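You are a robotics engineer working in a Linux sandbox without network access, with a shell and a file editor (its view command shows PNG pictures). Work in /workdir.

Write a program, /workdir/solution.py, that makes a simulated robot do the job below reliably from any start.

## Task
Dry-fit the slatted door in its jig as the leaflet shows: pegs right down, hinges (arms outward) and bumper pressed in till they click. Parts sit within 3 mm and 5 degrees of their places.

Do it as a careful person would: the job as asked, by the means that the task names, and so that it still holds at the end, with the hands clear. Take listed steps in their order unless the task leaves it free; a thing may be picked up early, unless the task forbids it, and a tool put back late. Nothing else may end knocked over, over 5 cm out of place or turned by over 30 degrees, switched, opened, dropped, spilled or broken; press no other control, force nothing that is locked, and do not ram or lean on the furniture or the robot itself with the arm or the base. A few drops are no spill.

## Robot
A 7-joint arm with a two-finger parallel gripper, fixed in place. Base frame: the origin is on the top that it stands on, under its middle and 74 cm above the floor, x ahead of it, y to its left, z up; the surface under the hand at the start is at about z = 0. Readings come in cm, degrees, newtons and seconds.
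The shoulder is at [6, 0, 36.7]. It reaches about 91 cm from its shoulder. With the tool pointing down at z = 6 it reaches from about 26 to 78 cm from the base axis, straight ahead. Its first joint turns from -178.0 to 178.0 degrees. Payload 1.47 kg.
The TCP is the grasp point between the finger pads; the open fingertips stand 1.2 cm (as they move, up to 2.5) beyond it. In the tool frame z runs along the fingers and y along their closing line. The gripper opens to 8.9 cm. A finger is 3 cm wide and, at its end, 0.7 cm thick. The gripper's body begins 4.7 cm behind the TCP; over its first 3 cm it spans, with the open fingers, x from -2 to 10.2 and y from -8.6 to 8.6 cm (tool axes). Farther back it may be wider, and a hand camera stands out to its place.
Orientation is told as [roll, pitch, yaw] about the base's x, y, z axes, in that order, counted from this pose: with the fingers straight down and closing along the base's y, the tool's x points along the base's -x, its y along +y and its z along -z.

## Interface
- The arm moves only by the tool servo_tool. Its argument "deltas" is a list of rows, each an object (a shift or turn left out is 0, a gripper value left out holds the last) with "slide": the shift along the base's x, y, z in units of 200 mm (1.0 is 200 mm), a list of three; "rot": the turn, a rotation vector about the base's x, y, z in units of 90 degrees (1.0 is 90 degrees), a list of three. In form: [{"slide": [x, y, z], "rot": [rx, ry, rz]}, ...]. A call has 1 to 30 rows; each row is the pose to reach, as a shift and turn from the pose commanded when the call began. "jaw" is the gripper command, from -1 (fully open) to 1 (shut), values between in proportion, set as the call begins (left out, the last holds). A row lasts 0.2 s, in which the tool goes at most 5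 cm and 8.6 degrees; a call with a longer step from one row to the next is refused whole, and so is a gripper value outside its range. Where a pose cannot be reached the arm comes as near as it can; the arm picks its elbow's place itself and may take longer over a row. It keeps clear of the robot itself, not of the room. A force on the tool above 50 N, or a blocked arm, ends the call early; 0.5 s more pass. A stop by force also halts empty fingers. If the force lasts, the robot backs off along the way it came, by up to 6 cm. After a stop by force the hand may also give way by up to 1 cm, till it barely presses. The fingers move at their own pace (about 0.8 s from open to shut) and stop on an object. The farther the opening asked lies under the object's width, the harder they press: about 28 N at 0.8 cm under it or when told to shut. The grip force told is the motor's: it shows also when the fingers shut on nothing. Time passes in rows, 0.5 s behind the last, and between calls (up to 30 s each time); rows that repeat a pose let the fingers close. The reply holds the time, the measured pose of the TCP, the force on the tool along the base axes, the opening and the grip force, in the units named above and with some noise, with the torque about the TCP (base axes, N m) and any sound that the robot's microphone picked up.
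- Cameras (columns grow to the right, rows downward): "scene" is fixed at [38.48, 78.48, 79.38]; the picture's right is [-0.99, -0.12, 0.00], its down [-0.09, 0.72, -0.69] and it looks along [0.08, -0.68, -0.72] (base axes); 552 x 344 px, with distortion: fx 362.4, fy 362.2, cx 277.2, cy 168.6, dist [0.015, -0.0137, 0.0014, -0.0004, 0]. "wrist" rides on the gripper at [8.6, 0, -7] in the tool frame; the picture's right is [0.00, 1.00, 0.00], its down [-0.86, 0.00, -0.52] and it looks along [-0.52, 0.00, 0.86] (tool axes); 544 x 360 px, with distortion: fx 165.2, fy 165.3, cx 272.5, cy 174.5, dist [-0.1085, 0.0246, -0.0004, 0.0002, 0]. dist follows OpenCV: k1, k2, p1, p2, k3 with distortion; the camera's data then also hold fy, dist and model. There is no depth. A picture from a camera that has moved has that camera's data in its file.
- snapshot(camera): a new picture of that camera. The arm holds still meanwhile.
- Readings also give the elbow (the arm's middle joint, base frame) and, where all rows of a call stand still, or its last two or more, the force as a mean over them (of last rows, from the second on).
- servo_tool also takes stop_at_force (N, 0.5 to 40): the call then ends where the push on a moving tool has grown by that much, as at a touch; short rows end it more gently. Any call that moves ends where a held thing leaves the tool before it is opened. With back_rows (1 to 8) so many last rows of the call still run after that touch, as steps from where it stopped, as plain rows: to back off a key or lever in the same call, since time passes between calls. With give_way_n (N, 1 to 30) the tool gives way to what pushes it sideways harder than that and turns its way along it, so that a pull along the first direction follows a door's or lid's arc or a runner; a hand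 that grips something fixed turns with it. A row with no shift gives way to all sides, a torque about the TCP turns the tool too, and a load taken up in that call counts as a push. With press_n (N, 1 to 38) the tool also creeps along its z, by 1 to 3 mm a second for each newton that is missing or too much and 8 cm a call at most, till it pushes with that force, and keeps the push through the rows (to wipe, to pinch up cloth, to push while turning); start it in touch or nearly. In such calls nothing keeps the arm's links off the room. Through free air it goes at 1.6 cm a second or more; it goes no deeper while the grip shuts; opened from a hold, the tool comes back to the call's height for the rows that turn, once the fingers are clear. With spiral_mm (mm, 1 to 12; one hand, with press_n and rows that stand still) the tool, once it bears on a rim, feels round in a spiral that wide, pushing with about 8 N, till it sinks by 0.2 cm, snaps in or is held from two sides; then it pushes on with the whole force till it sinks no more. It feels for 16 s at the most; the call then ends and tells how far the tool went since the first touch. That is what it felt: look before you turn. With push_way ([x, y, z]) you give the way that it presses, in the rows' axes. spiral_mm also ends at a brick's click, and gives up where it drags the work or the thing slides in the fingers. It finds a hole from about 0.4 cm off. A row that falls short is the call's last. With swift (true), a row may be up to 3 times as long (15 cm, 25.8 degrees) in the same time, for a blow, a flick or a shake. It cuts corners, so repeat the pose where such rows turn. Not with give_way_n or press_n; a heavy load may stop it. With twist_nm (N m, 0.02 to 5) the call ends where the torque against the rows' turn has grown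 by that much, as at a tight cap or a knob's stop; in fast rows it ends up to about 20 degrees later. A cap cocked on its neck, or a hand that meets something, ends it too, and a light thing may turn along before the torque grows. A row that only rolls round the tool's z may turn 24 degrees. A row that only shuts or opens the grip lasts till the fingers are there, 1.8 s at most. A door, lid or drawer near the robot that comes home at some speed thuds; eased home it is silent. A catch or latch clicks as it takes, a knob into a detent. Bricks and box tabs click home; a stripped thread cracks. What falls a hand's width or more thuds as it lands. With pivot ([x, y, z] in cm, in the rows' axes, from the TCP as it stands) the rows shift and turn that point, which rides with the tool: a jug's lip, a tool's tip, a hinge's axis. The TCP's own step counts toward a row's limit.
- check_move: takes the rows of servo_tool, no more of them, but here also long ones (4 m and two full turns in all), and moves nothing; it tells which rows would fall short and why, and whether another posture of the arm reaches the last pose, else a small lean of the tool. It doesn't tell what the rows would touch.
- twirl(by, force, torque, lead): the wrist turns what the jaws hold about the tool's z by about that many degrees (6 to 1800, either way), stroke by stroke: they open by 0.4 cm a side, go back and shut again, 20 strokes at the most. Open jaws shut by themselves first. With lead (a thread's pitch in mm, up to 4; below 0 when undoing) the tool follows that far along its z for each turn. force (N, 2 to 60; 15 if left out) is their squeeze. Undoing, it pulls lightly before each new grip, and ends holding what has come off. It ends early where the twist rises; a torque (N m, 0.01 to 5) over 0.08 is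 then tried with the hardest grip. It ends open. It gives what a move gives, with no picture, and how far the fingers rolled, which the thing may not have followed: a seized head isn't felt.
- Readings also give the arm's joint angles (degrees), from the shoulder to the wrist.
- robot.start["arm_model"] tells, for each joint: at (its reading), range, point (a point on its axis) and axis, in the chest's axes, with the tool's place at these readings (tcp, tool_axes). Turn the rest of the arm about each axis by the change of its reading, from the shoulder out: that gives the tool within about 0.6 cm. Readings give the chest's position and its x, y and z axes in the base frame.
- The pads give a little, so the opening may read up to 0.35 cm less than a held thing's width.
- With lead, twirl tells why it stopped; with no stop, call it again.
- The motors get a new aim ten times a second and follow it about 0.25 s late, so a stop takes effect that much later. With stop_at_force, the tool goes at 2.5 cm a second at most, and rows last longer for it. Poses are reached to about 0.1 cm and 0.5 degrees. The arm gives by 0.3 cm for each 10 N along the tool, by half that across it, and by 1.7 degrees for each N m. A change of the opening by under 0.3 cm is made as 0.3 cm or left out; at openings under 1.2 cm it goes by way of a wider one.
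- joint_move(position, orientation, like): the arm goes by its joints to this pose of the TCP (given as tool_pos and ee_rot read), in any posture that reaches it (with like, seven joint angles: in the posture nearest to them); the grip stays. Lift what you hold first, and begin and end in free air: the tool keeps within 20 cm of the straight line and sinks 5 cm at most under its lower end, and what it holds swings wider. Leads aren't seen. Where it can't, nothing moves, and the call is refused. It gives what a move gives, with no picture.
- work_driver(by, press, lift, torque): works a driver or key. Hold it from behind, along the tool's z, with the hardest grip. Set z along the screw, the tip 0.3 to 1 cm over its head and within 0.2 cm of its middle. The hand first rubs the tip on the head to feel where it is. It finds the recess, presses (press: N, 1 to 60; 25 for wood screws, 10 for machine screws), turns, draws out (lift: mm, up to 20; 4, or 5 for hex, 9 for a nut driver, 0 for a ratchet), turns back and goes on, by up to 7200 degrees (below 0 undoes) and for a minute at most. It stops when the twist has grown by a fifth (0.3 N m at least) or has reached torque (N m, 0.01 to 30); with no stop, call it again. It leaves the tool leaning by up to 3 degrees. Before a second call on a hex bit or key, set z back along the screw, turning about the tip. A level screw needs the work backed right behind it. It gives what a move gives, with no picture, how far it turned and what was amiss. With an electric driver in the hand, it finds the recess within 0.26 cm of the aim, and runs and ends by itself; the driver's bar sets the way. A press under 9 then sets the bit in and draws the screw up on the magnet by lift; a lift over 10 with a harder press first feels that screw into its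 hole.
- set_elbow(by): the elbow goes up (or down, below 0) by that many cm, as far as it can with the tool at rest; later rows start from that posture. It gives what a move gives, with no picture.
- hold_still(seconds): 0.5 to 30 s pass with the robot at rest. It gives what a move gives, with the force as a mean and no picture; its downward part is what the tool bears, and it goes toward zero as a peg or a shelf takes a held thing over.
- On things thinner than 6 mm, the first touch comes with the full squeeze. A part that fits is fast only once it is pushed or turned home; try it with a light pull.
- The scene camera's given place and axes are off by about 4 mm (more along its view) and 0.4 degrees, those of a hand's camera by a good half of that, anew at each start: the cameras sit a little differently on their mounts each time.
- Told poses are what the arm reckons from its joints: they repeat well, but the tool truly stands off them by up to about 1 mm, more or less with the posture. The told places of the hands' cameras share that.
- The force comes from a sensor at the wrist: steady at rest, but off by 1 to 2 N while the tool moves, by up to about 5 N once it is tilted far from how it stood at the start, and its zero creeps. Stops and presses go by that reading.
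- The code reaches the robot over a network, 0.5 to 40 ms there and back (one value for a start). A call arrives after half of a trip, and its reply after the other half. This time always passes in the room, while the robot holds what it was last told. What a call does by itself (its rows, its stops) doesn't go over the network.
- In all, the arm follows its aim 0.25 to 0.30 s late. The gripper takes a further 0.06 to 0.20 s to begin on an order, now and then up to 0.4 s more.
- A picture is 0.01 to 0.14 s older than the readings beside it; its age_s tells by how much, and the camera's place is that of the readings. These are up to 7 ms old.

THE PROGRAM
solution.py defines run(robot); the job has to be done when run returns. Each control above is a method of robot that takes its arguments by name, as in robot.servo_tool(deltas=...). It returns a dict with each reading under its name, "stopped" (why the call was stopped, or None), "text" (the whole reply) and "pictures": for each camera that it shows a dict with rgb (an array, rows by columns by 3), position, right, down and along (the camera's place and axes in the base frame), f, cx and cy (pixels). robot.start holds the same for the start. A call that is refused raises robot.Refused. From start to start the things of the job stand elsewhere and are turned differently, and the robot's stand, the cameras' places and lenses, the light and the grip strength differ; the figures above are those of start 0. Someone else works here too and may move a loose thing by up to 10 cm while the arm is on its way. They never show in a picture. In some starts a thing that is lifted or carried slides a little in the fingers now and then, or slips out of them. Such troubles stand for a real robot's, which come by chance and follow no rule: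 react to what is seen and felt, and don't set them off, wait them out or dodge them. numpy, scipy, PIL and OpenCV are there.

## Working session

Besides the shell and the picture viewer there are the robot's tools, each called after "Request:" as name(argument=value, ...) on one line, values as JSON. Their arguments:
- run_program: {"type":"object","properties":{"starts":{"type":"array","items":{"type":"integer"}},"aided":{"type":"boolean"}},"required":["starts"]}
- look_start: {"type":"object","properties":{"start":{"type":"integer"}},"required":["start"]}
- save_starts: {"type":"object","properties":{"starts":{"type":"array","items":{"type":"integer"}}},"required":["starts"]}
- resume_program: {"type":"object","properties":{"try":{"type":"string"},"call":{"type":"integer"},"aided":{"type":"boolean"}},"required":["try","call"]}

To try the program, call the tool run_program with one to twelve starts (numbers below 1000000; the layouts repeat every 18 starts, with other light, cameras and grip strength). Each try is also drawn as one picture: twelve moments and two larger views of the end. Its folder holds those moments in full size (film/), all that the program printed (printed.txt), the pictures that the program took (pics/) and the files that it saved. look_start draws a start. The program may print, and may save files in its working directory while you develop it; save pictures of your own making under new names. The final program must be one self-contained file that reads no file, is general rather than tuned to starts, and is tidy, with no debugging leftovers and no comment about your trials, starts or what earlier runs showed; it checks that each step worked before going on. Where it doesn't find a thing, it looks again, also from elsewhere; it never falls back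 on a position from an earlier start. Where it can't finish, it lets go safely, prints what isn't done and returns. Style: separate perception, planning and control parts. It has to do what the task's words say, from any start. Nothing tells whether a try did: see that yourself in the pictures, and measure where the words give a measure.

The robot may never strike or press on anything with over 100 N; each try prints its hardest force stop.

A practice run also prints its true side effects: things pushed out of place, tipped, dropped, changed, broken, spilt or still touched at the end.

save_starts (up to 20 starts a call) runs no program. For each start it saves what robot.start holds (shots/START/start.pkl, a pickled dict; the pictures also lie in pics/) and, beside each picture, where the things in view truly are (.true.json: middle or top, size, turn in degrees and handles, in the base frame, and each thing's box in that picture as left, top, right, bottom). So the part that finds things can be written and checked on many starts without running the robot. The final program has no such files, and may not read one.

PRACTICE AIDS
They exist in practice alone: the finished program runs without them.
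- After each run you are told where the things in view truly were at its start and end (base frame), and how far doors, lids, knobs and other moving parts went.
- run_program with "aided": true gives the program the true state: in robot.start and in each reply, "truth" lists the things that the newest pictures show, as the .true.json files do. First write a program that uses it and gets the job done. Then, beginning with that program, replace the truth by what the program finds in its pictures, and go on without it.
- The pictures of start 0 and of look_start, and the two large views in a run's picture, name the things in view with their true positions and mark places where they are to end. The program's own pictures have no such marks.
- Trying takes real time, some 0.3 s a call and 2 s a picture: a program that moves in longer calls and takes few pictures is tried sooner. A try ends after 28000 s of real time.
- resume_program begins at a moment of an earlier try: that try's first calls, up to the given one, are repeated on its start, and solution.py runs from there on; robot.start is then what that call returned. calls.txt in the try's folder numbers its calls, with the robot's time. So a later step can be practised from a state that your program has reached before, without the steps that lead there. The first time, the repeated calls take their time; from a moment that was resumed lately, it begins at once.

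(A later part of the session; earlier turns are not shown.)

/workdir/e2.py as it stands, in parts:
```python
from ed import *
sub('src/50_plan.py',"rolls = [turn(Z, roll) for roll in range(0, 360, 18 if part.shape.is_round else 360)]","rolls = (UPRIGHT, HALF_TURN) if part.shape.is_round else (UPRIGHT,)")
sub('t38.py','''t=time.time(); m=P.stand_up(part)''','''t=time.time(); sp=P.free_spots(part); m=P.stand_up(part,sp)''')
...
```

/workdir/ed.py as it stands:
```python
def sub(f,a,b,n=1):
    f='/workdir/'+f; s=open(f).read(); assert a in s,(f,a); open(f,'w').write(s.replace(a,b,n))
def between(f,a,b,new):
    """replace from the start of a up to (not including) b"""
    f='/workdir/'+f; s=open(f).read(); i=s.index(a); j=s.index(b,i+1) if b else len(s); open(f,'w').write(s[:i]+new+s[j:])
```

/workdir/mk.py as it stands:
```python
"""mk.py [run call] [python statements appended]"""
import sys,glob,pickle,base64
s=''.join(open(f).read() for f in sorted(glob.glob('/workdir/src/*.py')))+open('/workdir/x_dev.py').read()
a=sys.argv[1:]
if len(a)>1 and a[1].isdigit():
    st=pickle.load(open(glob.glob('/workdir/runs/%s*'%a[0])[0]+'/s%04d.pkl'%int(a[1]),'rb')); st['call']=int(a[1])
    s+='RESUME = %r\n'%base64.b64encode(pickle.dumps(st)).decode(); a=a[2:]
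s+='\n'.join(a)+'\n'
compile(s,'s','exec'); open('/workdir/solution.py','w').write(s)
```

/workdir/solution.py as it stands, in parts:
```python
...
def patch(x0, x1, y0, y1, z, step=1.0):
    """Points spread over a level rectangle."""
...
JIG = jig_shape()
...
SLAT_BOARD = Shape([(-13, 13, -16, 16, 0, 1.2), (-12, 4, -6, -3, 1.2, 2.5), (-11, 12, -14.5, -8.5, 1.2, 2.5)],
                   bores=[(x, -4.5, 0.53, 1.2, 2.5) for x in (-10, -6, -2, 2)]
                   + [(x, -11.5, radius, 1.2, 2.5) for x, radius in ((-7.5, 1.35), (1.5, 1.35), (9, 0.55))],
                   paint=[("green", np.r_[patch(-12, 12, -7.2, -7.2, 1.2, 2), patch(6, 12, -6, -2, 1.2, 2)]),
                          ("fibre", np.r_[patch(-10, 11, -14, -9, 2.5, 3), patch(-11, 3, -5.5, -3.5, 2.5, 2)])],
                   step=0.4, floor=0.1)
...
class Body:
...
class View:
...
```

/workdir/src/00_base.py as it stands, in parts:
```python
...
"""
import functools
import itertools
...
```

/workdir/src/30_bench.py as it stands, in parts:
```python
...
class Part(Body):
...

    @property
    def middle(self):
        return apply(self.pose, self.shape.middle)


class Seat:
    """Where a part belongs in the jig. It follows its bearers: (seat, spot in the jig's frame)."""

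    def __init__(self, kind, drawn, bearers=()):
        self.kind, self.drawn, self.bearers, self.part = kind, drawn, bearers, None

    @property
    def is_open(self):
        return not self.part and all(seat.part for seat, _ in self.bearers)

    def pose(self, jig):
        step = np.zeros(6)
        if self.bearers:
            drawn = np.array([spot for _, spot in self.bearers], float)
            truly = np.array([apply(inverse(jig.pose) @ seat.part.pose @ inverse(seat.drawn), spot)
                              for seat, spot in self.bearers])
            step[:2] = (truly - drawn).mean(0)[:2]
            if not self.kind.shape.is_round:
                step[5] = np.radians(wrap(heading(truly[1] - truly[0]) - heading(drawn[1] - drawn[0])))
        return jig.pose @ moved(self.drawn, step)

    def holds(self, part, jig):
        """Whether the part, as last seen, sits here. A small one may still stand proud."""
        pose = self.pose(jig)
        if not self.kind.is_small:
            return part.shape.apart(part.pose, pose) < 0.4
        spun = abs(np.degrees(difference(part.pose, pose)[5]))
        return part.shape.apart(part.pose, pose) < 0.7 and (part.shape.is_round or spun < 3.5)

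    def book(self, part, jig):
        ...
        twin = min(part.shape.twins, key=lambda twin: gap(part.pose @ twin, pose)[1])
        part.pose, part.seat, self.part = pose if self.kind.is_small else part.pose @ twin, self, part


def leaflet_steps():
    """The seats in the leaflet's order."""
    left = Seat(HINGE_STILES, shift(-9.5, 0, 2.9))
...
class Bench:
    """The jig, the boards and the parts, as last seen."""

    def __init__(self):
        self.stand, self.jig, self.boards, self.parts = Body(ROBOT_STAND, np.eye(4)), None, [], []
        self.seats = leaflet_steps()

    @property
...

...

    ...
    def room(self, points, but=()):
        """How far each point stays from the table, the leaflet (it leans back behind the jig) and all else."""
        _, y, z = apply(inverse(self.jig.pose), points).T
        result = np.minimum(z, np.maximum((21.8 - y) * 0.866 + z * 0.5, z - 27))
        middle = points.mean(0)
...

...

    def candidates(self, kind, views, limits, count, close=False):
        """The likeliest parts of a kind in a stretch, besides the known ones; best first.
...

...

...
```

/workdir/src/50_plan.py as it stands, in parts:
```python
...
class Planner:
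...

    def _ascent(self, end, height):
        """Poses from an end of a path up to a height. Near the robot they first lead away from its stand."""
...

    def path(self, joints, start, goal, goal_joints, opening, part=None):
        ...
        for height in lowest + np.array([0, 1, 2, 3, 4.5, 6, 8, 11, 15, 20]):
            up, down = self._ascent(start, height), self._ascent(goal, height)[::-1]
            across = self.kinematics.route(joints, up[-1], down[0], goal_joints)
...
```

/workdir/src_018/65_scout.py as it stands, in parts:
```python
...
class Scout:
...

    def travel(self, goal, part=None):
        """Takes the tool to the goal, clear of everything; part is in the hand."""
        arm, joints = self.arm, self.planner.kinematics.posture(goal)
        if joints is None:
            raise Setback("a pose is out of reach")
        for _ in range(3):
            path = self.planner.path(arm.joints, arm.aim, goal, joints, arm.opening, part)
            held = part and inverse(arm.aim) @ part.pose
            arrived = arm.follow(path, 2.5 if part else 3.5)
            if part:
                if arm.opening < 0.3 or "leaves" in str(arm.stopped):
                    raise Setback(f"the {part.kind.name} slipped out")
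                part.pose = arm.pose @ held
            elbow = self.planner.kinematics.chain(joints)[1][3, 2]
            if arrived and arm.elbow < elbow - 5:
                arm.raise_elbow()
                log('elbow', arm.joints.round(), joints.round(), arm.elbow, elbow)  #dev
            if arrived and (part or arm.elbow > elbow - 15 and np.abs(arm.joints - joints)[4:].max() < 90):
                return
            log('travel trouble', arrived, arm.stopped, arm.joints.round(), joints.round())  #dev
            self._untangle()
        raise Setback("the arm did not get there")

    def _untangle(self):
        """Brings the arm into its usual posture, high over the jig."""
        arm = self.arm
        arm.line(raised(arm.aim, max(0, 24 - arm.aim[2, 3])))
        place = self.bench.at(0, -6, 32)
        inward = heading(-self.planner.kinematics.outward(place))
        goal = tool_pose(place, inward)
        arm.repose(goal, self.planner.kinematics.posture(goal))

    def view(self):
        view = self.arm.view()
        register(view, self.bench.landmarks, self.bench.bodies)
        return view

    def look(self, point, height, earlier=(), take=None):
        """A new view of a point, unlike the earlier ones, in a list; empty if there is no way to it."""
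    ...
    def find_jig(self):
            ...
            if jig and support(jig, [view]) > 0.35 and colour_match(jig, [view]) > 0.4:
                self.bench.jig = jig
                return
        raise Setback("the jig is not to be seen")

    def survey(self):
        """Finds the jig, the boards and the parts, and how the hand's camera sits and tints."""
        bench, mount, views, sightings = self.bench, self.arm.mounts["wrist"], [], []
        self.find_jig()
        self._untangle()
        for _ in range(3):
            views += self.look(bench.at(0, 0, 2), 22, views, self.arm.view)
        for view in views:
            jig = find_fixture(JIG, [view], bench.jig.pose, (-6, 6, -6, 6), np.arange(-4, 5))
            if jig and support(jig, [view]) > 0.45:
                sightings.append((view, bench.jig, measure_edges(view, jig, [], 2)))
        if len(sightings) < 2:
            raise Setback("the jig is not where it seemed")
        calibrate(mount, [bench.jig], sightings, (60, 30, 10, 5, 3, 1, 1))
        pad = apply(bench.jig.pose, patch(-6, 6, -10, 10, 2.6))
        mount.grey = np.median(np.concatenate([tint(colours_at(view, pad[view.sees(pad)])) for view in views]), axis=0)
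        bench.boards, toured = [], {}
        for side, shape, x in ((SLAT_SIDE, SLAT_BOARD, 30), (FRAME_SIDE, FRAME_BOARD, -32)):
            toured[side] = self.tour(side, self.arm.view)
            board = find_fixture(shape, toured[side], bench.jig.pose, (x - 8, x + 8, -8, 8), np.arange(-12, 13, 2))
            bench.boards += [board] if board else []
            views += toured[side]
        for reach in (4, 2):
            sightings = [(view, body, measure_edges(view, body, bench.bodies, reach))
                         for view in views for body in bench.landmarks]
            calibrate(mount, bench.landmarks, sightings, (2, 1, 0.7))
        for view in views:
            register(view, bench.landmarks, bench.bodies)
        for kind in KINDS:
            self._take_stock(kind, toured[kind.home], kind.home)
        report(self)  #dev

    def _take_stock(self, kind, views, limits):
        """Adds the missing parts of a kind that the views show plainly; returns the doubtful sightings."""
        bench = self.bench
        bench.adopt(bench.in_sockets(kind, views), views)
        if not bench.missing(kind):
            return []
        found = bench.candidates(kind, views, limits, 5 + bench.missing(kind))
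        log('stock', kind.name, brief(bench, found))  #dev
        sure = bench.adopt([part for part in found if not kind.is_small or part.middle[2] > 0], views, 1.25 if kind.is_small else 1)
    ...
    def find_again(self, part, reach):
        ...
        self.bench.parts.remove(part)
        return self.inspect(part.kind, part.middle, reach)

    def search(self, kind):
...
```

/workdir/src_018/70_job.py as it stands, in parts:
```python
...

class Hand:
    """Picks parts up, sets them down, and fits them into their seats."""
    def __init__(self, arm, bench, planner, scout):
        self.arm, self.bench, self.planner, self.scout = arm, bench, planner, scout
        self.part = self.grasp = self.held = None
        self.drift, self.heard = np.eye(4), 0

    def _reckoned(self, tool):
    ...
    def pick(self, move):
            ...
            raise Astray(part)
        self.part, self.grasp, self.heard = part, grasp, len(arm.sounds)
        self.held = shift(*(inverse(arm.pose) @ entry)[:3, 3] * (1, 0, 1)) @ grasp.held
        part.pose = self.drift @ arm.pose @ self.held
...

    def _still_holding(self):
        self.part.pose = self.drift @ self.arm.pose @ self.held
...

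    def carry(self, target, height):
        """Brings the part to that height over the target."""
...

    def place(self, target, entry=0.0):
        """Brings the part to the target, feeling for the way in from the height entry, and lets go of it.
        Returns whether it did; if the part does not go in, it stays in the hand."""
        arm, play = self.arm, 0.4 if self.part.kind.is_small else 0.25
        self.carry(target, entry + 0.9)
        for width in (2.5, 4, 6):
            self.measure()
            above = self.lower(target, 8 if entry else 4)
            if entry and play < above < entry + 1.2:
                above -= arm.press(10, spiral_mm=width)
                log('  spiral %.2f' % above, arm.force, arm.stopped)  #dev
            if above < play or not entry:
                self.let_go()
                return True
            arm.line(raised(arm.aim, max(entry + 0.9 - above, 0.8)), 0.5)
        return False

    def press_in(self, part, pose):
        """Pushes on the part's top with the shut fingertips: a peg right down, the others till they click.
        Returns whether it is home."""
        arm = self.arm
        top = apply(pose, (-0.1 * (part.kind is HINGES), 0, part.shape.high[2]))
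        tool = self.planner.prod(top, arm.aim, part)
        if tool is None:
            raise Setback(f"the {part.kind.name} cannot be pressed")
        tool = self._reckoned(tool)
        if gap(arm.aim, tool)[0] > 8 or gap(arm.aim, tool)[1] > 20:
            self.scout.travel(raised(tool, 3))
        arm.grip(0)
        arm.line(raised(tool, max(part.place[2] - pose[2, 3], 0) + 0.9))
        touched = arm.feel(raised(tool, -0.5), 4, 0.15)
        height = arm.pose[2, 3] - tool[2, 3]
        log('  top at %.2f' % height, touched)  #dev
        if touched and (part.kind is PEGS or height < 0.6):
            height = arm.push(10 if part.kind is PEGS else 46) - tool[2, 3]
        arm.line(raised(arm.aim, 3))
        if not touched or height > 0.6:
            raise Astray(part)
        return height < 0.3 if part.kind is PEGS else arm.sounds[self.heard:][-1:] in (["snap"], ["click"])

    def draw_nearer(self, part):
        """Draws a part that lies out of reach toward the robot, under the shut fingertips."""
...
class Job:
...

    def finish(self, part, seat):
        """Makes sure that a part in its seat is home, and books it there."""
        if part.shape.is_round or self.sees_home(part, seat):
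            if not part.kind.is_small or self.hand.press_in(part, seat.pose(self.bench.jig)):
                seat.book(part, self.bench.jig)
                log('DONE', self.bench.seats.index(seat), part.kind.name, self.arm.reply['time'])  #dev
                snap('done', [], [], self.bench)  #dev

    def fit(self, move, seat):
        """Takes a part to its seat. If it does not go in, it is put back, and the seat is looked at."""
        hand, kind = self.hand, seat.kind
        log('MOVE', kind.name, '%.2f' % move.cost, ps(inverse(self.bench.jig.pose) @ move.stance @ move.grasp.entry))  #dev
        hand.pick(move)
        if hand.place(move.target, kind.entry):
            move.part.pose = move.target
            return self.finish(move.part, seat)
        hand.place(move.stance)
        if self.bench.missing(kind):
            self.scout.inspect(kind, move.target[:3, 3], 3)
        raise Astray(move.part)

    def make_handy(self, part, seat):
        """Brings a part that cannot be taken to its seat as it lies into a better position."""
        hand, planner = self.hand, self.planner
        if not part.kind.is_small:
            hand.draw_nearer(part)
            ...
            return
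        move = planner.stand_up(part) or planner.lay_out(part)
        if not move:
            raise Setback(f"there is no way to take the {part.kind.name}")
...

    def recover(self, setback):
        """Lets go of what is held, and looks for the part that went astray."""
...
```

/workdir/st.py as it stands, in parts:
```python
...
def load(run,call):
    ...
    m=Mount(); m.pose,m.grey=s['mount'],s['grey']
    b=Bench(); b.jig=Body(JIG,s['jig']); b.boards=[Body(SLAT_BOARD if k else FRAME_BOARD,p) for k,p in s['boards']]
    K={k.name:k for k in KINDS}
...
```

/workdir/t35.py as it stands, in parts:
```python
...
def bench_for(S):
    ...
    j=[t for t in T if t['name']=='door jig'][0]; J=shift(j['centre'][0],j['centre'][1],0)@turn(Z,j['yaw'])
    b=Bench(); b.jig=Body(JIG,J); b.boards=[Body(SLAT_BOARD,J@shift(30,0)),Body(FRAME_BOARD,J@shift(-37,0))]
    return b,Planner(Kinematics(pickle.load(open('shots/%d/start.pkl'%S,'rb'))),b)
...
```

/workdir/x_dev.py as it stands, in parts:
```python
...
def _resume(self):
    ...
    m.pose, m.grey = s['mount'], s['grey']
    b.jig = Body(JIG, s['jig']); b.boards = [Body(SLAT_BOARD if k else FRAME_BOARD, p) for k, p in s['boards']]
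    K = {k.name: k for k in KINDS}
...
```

```bash
cd /workdir && cat > e3.py <<'EOF'
from ed import *
# ---- bench
sub('src/30_bench.py','''        self.kind, self.drawn, self.bearers, self.part = kind, drawn, bearers, None
''','''        self.kind, self.drawn, self.bearers = kind, drawn, bearers
        self.part, self.clicked = None, False
''')
sub('src/30_bench.py','''        part.pose, part.seat, self.part = pose if self.kind.is_small else part.pose @ twin, self, part
''','''        part.pose, part.seat, self.part = pose if self.kind.is_small else part.pose @ twin, self, part

    def clear(self):
        self.part.seat = self.part = None
''')
sub('src/30_bench.py','''    """The jig, the boards and the parts, as last seen."""

    def __init__(self):
        self.stand, self.jig, self.boards, self.parts = Body(ROBOT_STAND, np.eye(4)), None, [], []
        self.seats = leaflet_steps()
''','''    """The jig, the boards and the parts, as last seen. origin is where the jig stood at first."""

    def __init__(self):
        self.stand, self.jig, self.boards, self.parts = Body(ROBOT_STAND, np.eye(4)), None, [], []
        self.seats, self.origin, self.jig_in_doubt = leaflet_steps(), None, False
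''')
sub('src/30_bench.py','''        _, y, z = apply(inverse(self.jig.pose), points).T
''','''        _, y, z = apply(inverse(self.origin), points).T
''')
sub('src/30_bench.py','''    def candidates(self''','''    def follow_jig(self, views):
        """Sets the jig, and the parts in it, to where the views show it."""
        def put(pose):
            for part in carried:
                part.pose = pose @ inverse(self.jig.pose) @ part.pose
            self.jig.pose = pose

        def settle(pose):
            put(pose)
            jig = Body(JIG, pose)
            fit(jig, views, FLAT, (5, 3, 2), carried)
            return support(jig, views, carried), jig.pose

        carried = [part for part in self.parts if part.seat]
        trials = [settle(self.jig.pose)]
        if trials[0][0] < 0.45:
            jig = find_fixture(JIG, views, self.jig.pose, (-12, 12, -12, 12), np.arange(-30, 31, 2))
            trials += [settle(jig.pose)] if jig else []
        log('review', [round(t[0], 2) for t in trials], ps(inverse(self.origin) @ max(trials, key=lambda trial: trial[0])[1]))  #dev
        put(max(trials, key=lambda trial: trial[0])[1])
        for view in views:
            register(view, self.landmarks, self.bodies)
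        for seat in self.seats:
            if seat.part and seat.kind.is_small:
                seat.part.pose = seat.pose(self.jig)
            elif seat.part:
                fit(seat.part, views, spread(0.03, 0.01, 0.02, 0.2), (3, 2), self.bodies)
        self.jig_in_doubt = False

    def candidates(self''')
sub('src/50_plan.py','def _ascent(','def ascent(')
sub('src/50_plan.py','self._ascent(start, height), self._ascent(goal, height)','self.ascent(start, height), self.ascent(goal, height)')
# ---- scout
between('src/65_scout.py','    def travel(self','    def view(self','''    def travel(self, goal, part=None):
        """Takes the tool to the goal, clear of everything; part is in the hand."""
        arm, joints = self.arm, self.planner.kinematics.posture(goal)
        if joints is None:
            raise Setback("a pose is out of reach")
        held, grip = part and inverse(arm.aim) @ part.pose, arm.opening
        elbow = self.planner.kinematics.chain(joints)[1][3, 2]
        twisting = max(lean(-end[:3, 2]) for end in (arm.aim, goal)) > 35 and gap(arm.aim, goal)[1] > 25
        for attempt in range(3):
            if twisting or attempt:
                self._swing(goal if attempt < 2 else None)
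            if part:
                part.pose = arm.aim @ held
            path = self.planner.path(arm.joints, arm.aim, goal, joints, arm.opening, part)
            arrived = arm.opening > grip - 0.6 and arm.follow(path, 2.5 if part else 3.5)
            if part and (arm.opening < grip - 0.6 or "leaves" in str(arm.stopped)):
                raise Setback(f"the {part.kind.name} slipped out")
            if arrived and arm.elbow < elbow - 5:
                arm.raise_elbow()
                log('elbow', arm.joints.round(), joints.round(), arm.elbow, elbow)  #dev
            if arrived and (part or arm.elbow > elbow - 15 and np.abs(arm.joints - joints)[4:].max() < 90):
                return
            log('travel trouble', arrived, arm.stopped, arm.joints.round(), joints.round())  #dev
        raise Setback("the arm did not get there")

    def _swing(self, goal=None):
        """Rises, and goes by the joints into the arm's usual posture: high over the goal, or else over the jig."""
        arm, planner = self.arm, self.planner
        arm.follow(planner.ascent(arm.aim, 24))
        middle = self.bench.at(0, -6, 32)
        ends = [tool_pose(middle, heading(-planner.kinematics.outward(middle)))]
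        for end in ends if goal is None else [planner.ascent(goal, 22)[-1], *ends]:
            joints = planner.kinematics.posture(end)
            if joints is not None and arm.repose(end, joints):
                return
            log('no swing', joints, arm.stopped)  #dev

''')
sub('src/65_scout.py','''                self.bench.jig = jig
''','''                self.bench.jig, self.bench.origin = jig, jig.pose
''')
between('src/65_scout.py','    def survey(self','    def _take_stock','''    def survey(self):
        """Finds the jig, the boards and the parts, and how the hand's camera sits and tints."""
        bench, mount, views, sightings = self.bench, self.arm.mounts["wrist"], [], []
        self.find_jig()
        self._swing()
        for _ in range(3):
            views += self.look(bench.at(0, 0, 2), 22, views, self.arm.view)
        for view in views:
            jig = find_fixture(JIG, [view], bench.jig.pose, (-6, 6, -6, 6), np.arange(-4, 5))
            if jig and support(jig, [view]) > 0.45:
                sightings.append((view, bench.jig, measure_edges(view, jig, [], 2)))
        if len(sightings) < 2:
            raise Setback("the jig is not where it seemed")
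        calibrate(mount, [bench.jig], sightings, (60, 30, 10, 5, 3, 1, 1))
        pad = apply(bench.jig.pose, patch(-6, 6, -10, 10, 2.6))
        mount.grey = np.median(np.concatenate([tint(colours_at(view, pad[view.sees(pad)])) for view in views]), axis=0)
        toured = self._find_boards()
        for reach in (4, 2):
            sightings = [(view, body, measure_edges(view, body, bench.bodies, reach))
                         for view in sum(toured.values(), views) for body in bench.landmarks]
            calibrate(mount, bench.landmarks, sightings, (2, 1, 0.7))
        bench.origin = bench.jig.pose
        self._find_parts(toured)

    def review(self):
        """Looks the jig over, in case it has been shifted. Returns the views."""
        views = self.tour(JIG_TOP, self.arm.view)
        self.bench.follow_jig(views)
        return views

    def survey_again(self):
        """Forgets all that is loose and finds it afresh."""
        self.review()
        self._find_parts(self._find_boards())

    def _find_boards(self):
        """Goes over both sides of the jig and finds the boards. Returns the views of each side."""
        bench, boards, toured = self.bench, [], {}
        for side, shape, x in ((SLAT_SIDE, SLAT_BOARD, 30), (FRAME_SIDE, FRAME_BOARD, -32)):
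            toured[side] = self.tour(side, self.arm.view)
            board = find_fixture(shape, toured[side], bench.origin, (x - 11, x + 11, -11, 11), np.arange(-12, 13, 2))
            boards += [board] if board else []
        bench.boards = boards
        return toured

    def _find_parts(self, toured):
        bench = self.bench
        bench.parts = [part for part in bench.parts if part.seat]
        for view in sum(toured.values(), []):
            register(view, bench.landmarks, bench.bodies)
        for kind in KINDS:
            self._take_stock(kind, toured[kind.home], kind.home)
        report(self)  #dev

''')
sub('src/65_scout.py','''        return self.inspect(part.kind, part.middle, reach)
''','''        return self.inspect(part.kind, np.minimum(part.middle, (np.inf, np.inf, 5)), reach)
''')
# ---- hand
sub('src/70_job.py','''        self.part = self.grasp = self.held = None
        self.drift, self.heard = np.eye(4), 0
''','''        self.part = self.grasp = self.held = self.source = None
        self.drift, self.heard = np.eye(4), 0
''')
sub('src/70_job.py','''        self.part, self.grasp, self.heard = part, grasp, len(arm.sounds)
''','''        self.part, self.grasp, self.source, self.heard = part, grasp, part.pose, len(arm.sounds)
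''')
between('src/70_job.py','    def _still_holding','    def carry(self','''    @property
    def is_holding(self):
        return bool(self.part) and self.arm.opening > self.grasp.width - 0.6

    def _still_holding(self):
        self.part.pose = self.drift @ self.arm.pose @ self.held
        if not self.is_holding:
            raise Setback(f"the {self.part.kind.name} slipped out")

    def measure(self, wary=False):
        """Looks how the part sits in the fingers, and where the hand truly is.
        If the part does not show where it should, or if wary, it may have slid."""
        def trial(held):
            part.pose = tool @ held
            fit(part, [view], belief, (6, 3, 2), self.bench.bodies)
            return support(part, [view], self.bench.bodies), inverse(tool) @ part.pose

        part, view = self.part, self.scout.view()
        self.drift = view.drift
        tool = self.drift @ self.arm.pose
        axes = block_diag(tool[:3, :3], tool[:3, :3])
        belief = axes @ np.diag(1 / np.array([0.08, 0.05, 0.05, *np.radians([0.4, 1.0, 0.4])]) ** 2) @ axes.T
        borne, held = trial(self.held)
        if wary or borne < 1.25 * part.kind.trust and part.kind is not PEGS:
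            pads = shift(z=finger_reach(self.grasp.width) - 0.5)
            best, slid = max((trial(pads @ slide @ inverse(pads) @ self.held) for slide in SLIDES), key=lambda t: t[0])
            log('  slid? %.2f %.2f' % (borne, best), ps(slid @ inverse(self.held)))  #dev
            held = slid if best > max(1.3 * borne, 1.1 * part.kind.trust) else held
        part.pose = tool @ held
        log('in hand %.2f' % borne, ps(held @ inverse(self.held)), 'drift %.2f %.2f' % gap(tool, self.arm.pose), 'jig %.2f' % support(self.bench.jig, [view], self.bench.bodies))  #dev
        snap('held', [view], [part], self.bench)  #dev
        self.held = held

''')
sub('src/70_job.py','''class Hand:''','''SLIDES = [shift(x, 0, z) @ turn(Y, pitch) for x in either_way(0, 0.4) for z in (0, 0.35) for pitch in either_way(0, 6, 12)]


class Hand:''')
between('src/70_job.py','    def place(self','    def draw_nearer','''    def place(self, target, entry=0.0):
        """Brings the part to the target, feeling for the way in from the height entry, and lets go of it.
        Returns whether it did; if the part does not go in, it stays in the hand."""
        arm, play = self.arm, 0.4 if self.part.kind.is_small else 0.25
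        self.carry(target, entry + 0.9)
        for attempt, width in enumerate((2.5, 4, 6)):
            self.measure(wary=attempt > 0)
            above = self.lower(target, 8 if entry else 4)
            if entry and play < above < entry + 1.2:
                above -= arm.press(10, spiral_mm=width)
                self.bench.jig_in_doubt = True
                log('  spiral %.2f' % above, arm.force, str(arm.stopped)[:50])  #dev
                self._still_holding()
            if above < max(play, entry - 0.9) or not entry:
                self.let_go()
                return True
            arm.line(raised(arm.aim, max(entry + 0.9 - above, 0.8)), 0.5)
        return False

    def put_back(self):
        """Frees the hand. What it still holds goes back to where it came from, or else straight down."""
        if self.is_holding:
            with contextlib.suppress(Setback):
                self.place(self.source)
        if self.is_holding:
            self.arm.feel(raised(self.arm.aim, -self.arm.aim[2, 3]), 5, 0.5)
        if self.part:
            self.let_go()

    def press_in(self, part, seat):
        """Pushes on the part's top with the shut fingertips: a peg right down, the others till they click.
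        Returns whether it is home."""
        arm, pose = self.arm, seat.pose(self.bench.jig)
        tool = self.planner.prod(apply(pose, (-0.1 * (part.kind is HINGES), 0, part.shape.high[2])), arm.aim, part)
        if tool is None:
            raise Setback(f"the {part.kind.name} cannot be pressed")
        tool = self._reckoned(tool)
        if gap(arm.aim, tool)[0] > 8 or gap(arm.aim, tool)[1] > 20:
            self.scout.travel(raised(tool, 3))
        arm.grip(0)
        arm.line(raised(tool, 1.4))
        touched = arm.feel(raised(tool, -0.5), 4, 0.15)
        height = arm.pose[2, 3] - tool[2, 3]
        log('  top at %.2f' % height, touched)  #dev
        if touched and part.kind is PEGS:
            height = arm.push(10 if height < 0.2 else 25) - tool[2, 3]
        elif touched and height < 0.6:
            for force in (45, 48.5):
                seat.clicked = self._has_clicked(seat)
                if not seat.clicked:
                    arm.push(force)
        arm.line(raised(arm.aim, 3))
        if not touched or height > 0.6:
            raise Astray(part)
        seat.clicked = self._has_clicked(seat)
        return height < 0.3 if part.kind is PEGS else seat.clicked

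    def _has_clicked(self, seat):
        """Whether the seat's part has clicked home, going by what was heard since the last pick."""
        sounds, self.heard = [sound for sound in self.arm.sounds[self.heard:] if sound != "thud"], len(self.arm.sounds)
        return sounds[-1] != "pop" if sounds else seat.clicked

''')
sub('src/00_base.py','import functools','import contextlib\nimport functools')
between('src/70_job.py','    def finish(self','    def make_handy','''    def finish(self, part, seat):
        """Makes sure that a part in its seat is home, and books it there."""
        if not part.shape.is_round and not self.sees_home(part, seat):
            self.bench.jig_in_doubt = True
        elif not part.kind.is_small or self.hand.press_in(part, seat):
            seat.book(part, self.bench.jig)
            log('DONE', self.bench.seats.index(seat), part.kind.name, self.arm.reply['time'])  #dev
            snap('done', [], [], self.bench)  #dev

    def fit(self, move, seat):
        """Takes a part to its seat. If it does not go in, it is put back, and the seat is looked at."""
        hand, kind = self.hand, seat.kind
        log('MOVE', kind.name, '%.2f' % move.cost, ps(inverse(self.bench.jig.pose) @ move.stance @ move.grasp.entry))  #dev
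        hand.pick(move)
        seat.clicked = False
        if hand.place(move.target, kind.entry):
            move.part.pose = move.target
            return self.finish(move.part, seat)
        hand.put_back()
        self.scout.review()
        if self.bench.missing(kind):
            self.scout.inspect(kind, move.target[:3, 3], 3)
        raise Astray(move.part)

''')
sub('src/70_job.py','''        move = planner.stand_up(part) or planner.lay_out(part)
''','''        spots = planner.free_spots(part)
        move = planner.stand_up(part, spots) or planner.lay_out(part, spots)
''')
sub('src/70_job.py','''        bench = self.bench
        if not bench.loose(seat.kind):''','''        bench = self.bench
        if bench.jig_in_doubt:
            self.scout.review()
        if not bench.loose(seat.kind):''')
between('src/70_job.py','    def recover(self',None,'''    def recover(self, setback, thoroughly):
        """Frees the hand, and looks for the part that went astray, or for everything."""
        part = getattr(setback, "part", None) or self.hand.part
        self.hand.put_back()
        with contextlib.suppress(Setback):
            if thoroughly:
                self.scout.survey_again()
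            elif part in self.bench.parts:
                self.scout.find_again(part, 12)

    def fill(self, seat):
        setbacks = 0
        for _ in range(14):
            try:
                self.advance(seat)
            except Setback as setback:
                log('SETBACK', setback)  #dev
                setbacks += 1
                self.recover(setback, setbacks % 4 == 0)
            if seat.part:
                return
        raise Setback(f"a {seat.kind.name} could not be fitted")

    def door_is_whole(self):
        """Looks the door over. A part that no longer shows in its seat counts as loose again."""
        bench, views = self.bench, self.scout.review()
        log('door', ' '.join('%.2f' % (bench.rate(s.part, views) / s.kind.trust) for s in bench.seats if s.part))  #dev
        for seat in bench.seats:
            if not seat.part: continue  #dev
            part, closer = seat.part, []
            if bench.rate(part, views) < 0.7 * seat.kind.trust:
                for _ in range(2):
                    closer += self.scout.look(part.middle, 13, closer)
                log('doubt', bench.seats.index(seat), bench.rate(part, closer))  #dev
                if bench.rate(part, closer) < 0.7 * seat.kind.trust:
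                    seat.clear()
                    self.scout.find_again(part, 12)
        if SKIP: return True  #dev
        return all(seat.part for seat in bench.seats)

    def assemble(self):
        for attempt in range(3):
            with contextlib.suppress(Setback if attempt < 2 else ()):
                self.scout.survey()
                break
        for _ in range(3):
            for seat in self.bench.seats:
                if self.bench.seats.index(seat) in SKIP: continue  #dev
                if not seat.part:
                    self.fill(seat)
            if self.door_is_whole():
                return
        raise Setback("a part does not stay in its seat")

    def run(self):
        try:
            self.assemble()
            print("Done: the door is dry-fitted.")
        except (Setback, self.arm.robot.Refused) as trouble:
            self.hand.put_back()
            undone = ", ".join(seat.kind.name for seat in self.bench.seats if not seat.part)
            print(f"Stopped, since {trouble}. Not done: {undone or 'the last check'}.")
        self.arm.line(raised(self.arm.aim, max(0, 20 - self.arm.aim[2, 3])))


def run(robot):
    Job(robot).run()
''')
sub('x_dev.py',"b.jig = Body(JIG, s['jig']);","b.jig = Body(JIG, s['jig']); b.origin = s['jig'];")
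sub('st.py',"b.jig=Body(JIG,s['jig']);","b.jig=Body(JIG,s['jig']); b.origin=s['jig'];")
sub('t35.py',"b.jig=Body(JIG,J);","b.jig=Body(JIG,J); b.origin=J;")
EOF
python3 e3.py && python3 mk.py 'MAXSET=6' && grep -n "leaves\|left the" runs/018_start20/trace.txt | cut -c1-400 | head; python3 -m pyflakes solution.py 2>&1 | head
```

```text
82:112 28 {} [49.35 -5.16 9.31 | -179.9 0.1 -45.1] [46.37, 7.4, 10.33] [ 0.2 -0.3  0.3] 0.0 [ 32.9  16.9 -20.7 141.1  15.2  23.7  44. ] ['stopped in row 18: the held thing left the tool; the commanded pose is now the measured one']
python3.13: No module named pyflakes
```

```bash
cd /workdir && python3 -c "
from ed import *
sub('src/65_scout.py','\"leaves\" in','\"left the tool\" in')" && python3 mk.py 'MAXSET=6'
```

```text
(no output)
```

Request:
run_program(starts=[20,34])

```text
start 20: the program ran to its end; ended at 1181 s after 630 calls; force stops 0; side effects: none; picture: runs/022_start20/film.png
truly, at the start (base frame, cm): door jig middle [52.3, 11.3, 1.4], turned 135.0 degrees; hinge stile middle [72.4, -8.1, 2.1], turned 135.0 degrees; bumper stile middle [66.8, -2.4, 2.1], turned 135.0 degrees; half-lap rail middle [76.5, -15.0, 2.1], turned -135.0 degrees; half-lap rail middle [85.4, -21.5, 2.0], turned 66.0 degrees; walnut slat middle [33.1, 20.4, 1.8], turned -135.0 degrees; walnut slat middle [29.6, 23.9, 1.8], turned -135.0 degrees; walnut slat middle [26.0, 27.4, 1.8], turned -135.0 degrees; walnut slat middle [22.5, 31.0, 1.8], turned -135.0 degrees; walnut slat middle [19.0, 34.5, 1.8], turned -135.0 degrees; corner peg middle [41.4, 28.6, 3.0], turned 135.0 degrees; corner peg middle [38.5, 31.5, 3.0], turned 135.0 degrees; corner peg middle [35.7, 34.3, 3.0], turned 135.0 degrees; corner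 peg middle [32.9, 37.1, 3.0], turned 135.0 degrees; press-in hinge middle [53.1, 37.3, 1.9], turned 19.0 degrees; press-in hinge middle [38.1, 41.9, 4.5], turned 135.0 degrees
truly, at the end (base frame, cm): door jig middle [52.3, 11.3, 1.4], turned 135.0 degrees; hinge stile middle [59.0, 4.5, 3.0], turned 135.0 degrees; bumper stile middle [45.6, 18.0, 3.0], turned 135.0 degrees; half-lap rail middle [42.6, 1.6, 3.0], turned 135.0 degrees; half-lap rail middle [62.1, 21.0, 3.0], turned 135.0 degrees; walnut slat middle [58.3, 17.1, 3.3], turned -45.0 degrees; walnut slat middle [55.3, 14.2, 3.3], turned 135.0 degrees; walnut slat middle [52.3, 11.3, 3.3], turned 135.0 degrees; walnut slat middle [49.3, 8.4, 3.3], turned 135.0 degrees; walnut slat middle [46.4, 5.3, 3.3], turned -45.0 degrees; corner peg middle [35.9, 8.3, 3.9], turned 136.0 degrees; corner peg middle [68.8, 14.3, 3.9], turned 134.0 degrees; corner peg middle [55.3, 27.7, 3.9], turned 136.0 degrees; press-in hinge middle [64.9, 9.7, 5.9], turned 135.0 degrees; press-in hinge middle [53.9, -1.3, 5.9], turned 135.0 degrees; push-in bumper middle [45.1, 18.4, 4.0], turned -121.0 degrees
Done: the door is dry-fitted.
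calls 630 real 1802 cpu 59 setbacks 5

start 34: the program ran to its end; ended at 2754 s after 1087 calls; force stops 0; side effects: none; picture: runs/022_start34/film.png
truly, at the start (base frame, cm): door jig middle [45.0, -19.0, 1.4], turned 90.0 degrees; hinge stile middle [44.0, -47.4, 2.1], turned 89.0 degrees; bumper stile middle [44.1, -39.4, 2.1], turned 89.0 degrees; half-lap rail middle [41.9, -55.2, 2.1], turned 179.0 degrees; half-lap rail middle [50.3, -65.9, 2.1], turned -22.0 degrees; walnut slat middle [37.8, 1.0, 1.8], turned -180.0 degrees; walnut slat middle [37.8, 6.0, 1.8], turned -180.0 degrees; walnut slat middle [37.8, 11.0, 1.8], turned -180.0 degrees; walnut slat middle [37.8, 16.0, 1.8], turned -180.0 degrees; walnut slat middle [37.8, 21.0, 1.8], turned -180.0 degrees; corner peg middle [49.5, 1.0, 3.0], turned 90.0 degrees; corner peg middle [49.5, 5.0, 3.0], turned 90.0 degrees; corner peg middle [49.5, 9.0, 3.0], turned 90.0 degrees; corner peg middle [49.5, 13.0, 3.0], turned 90.0 degrees; press-in hinge middle [55.0, -3.1, 2.4], turned -103.0 degrees; press-in hinge middle [62.6, 13.8, 2.1], turned -12.0 degrees
truly, at the end (base frame, cm): door jig middle [45.0, -19.0, 1.4], turned 90.0 degrees; hinge stile middle [45.0, -28.5, 3.0], turned 90.0 degrees; bumper stile middle [45.0, -9.4, 3.0], turned 90.0 degrees; half-lap rail middle [31.2, -19.0, 3.0], turned 90.0 degrees; half-lap rail middle [58.8, -19.0, 3.0], turned -90.0 degrees; walnut slat middle [53.3, -19.0, 3.3], turned 90.0 degrees; walnut slat middle [49.1, -18.9, 3.3], turned 90.0 degrees; walnut slat middle [45.0, -19.0, 3.3], turned -90.0 degrees; walnut slat middle [40.8, -18.9, 3.3], turned -90.0 degrees; walnut slat middle [36.6, -19.0, 3.3], turned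 -90.0 degrees; corner peg middle [31.2, -28.5, 3.9], turned 75.0 degrees; corner peg middle [31.2, -9.5, 3.9], turned 85.0 degrees; corner peg middle [58.7, -28.5, 3.9], turned 91.0 degrees; corner peg middle [58.7, -9.5, 3.9], turned 90.0 degrees; press-in hinge middle [55.0, -3.2, 2.4], turned -102.0 degrees; press-in hinge middle [37.2, -29.0, 5.9], turned 90.0 degrees
oo many setbacks')
                             ^^^^^^^^^^^^^^^^^^^^^^^^^^^^^^^^^^^^^^^
RuntimeError: too many setbacks

calls 1087 real 3267 cpu 333 setbacks 8
```

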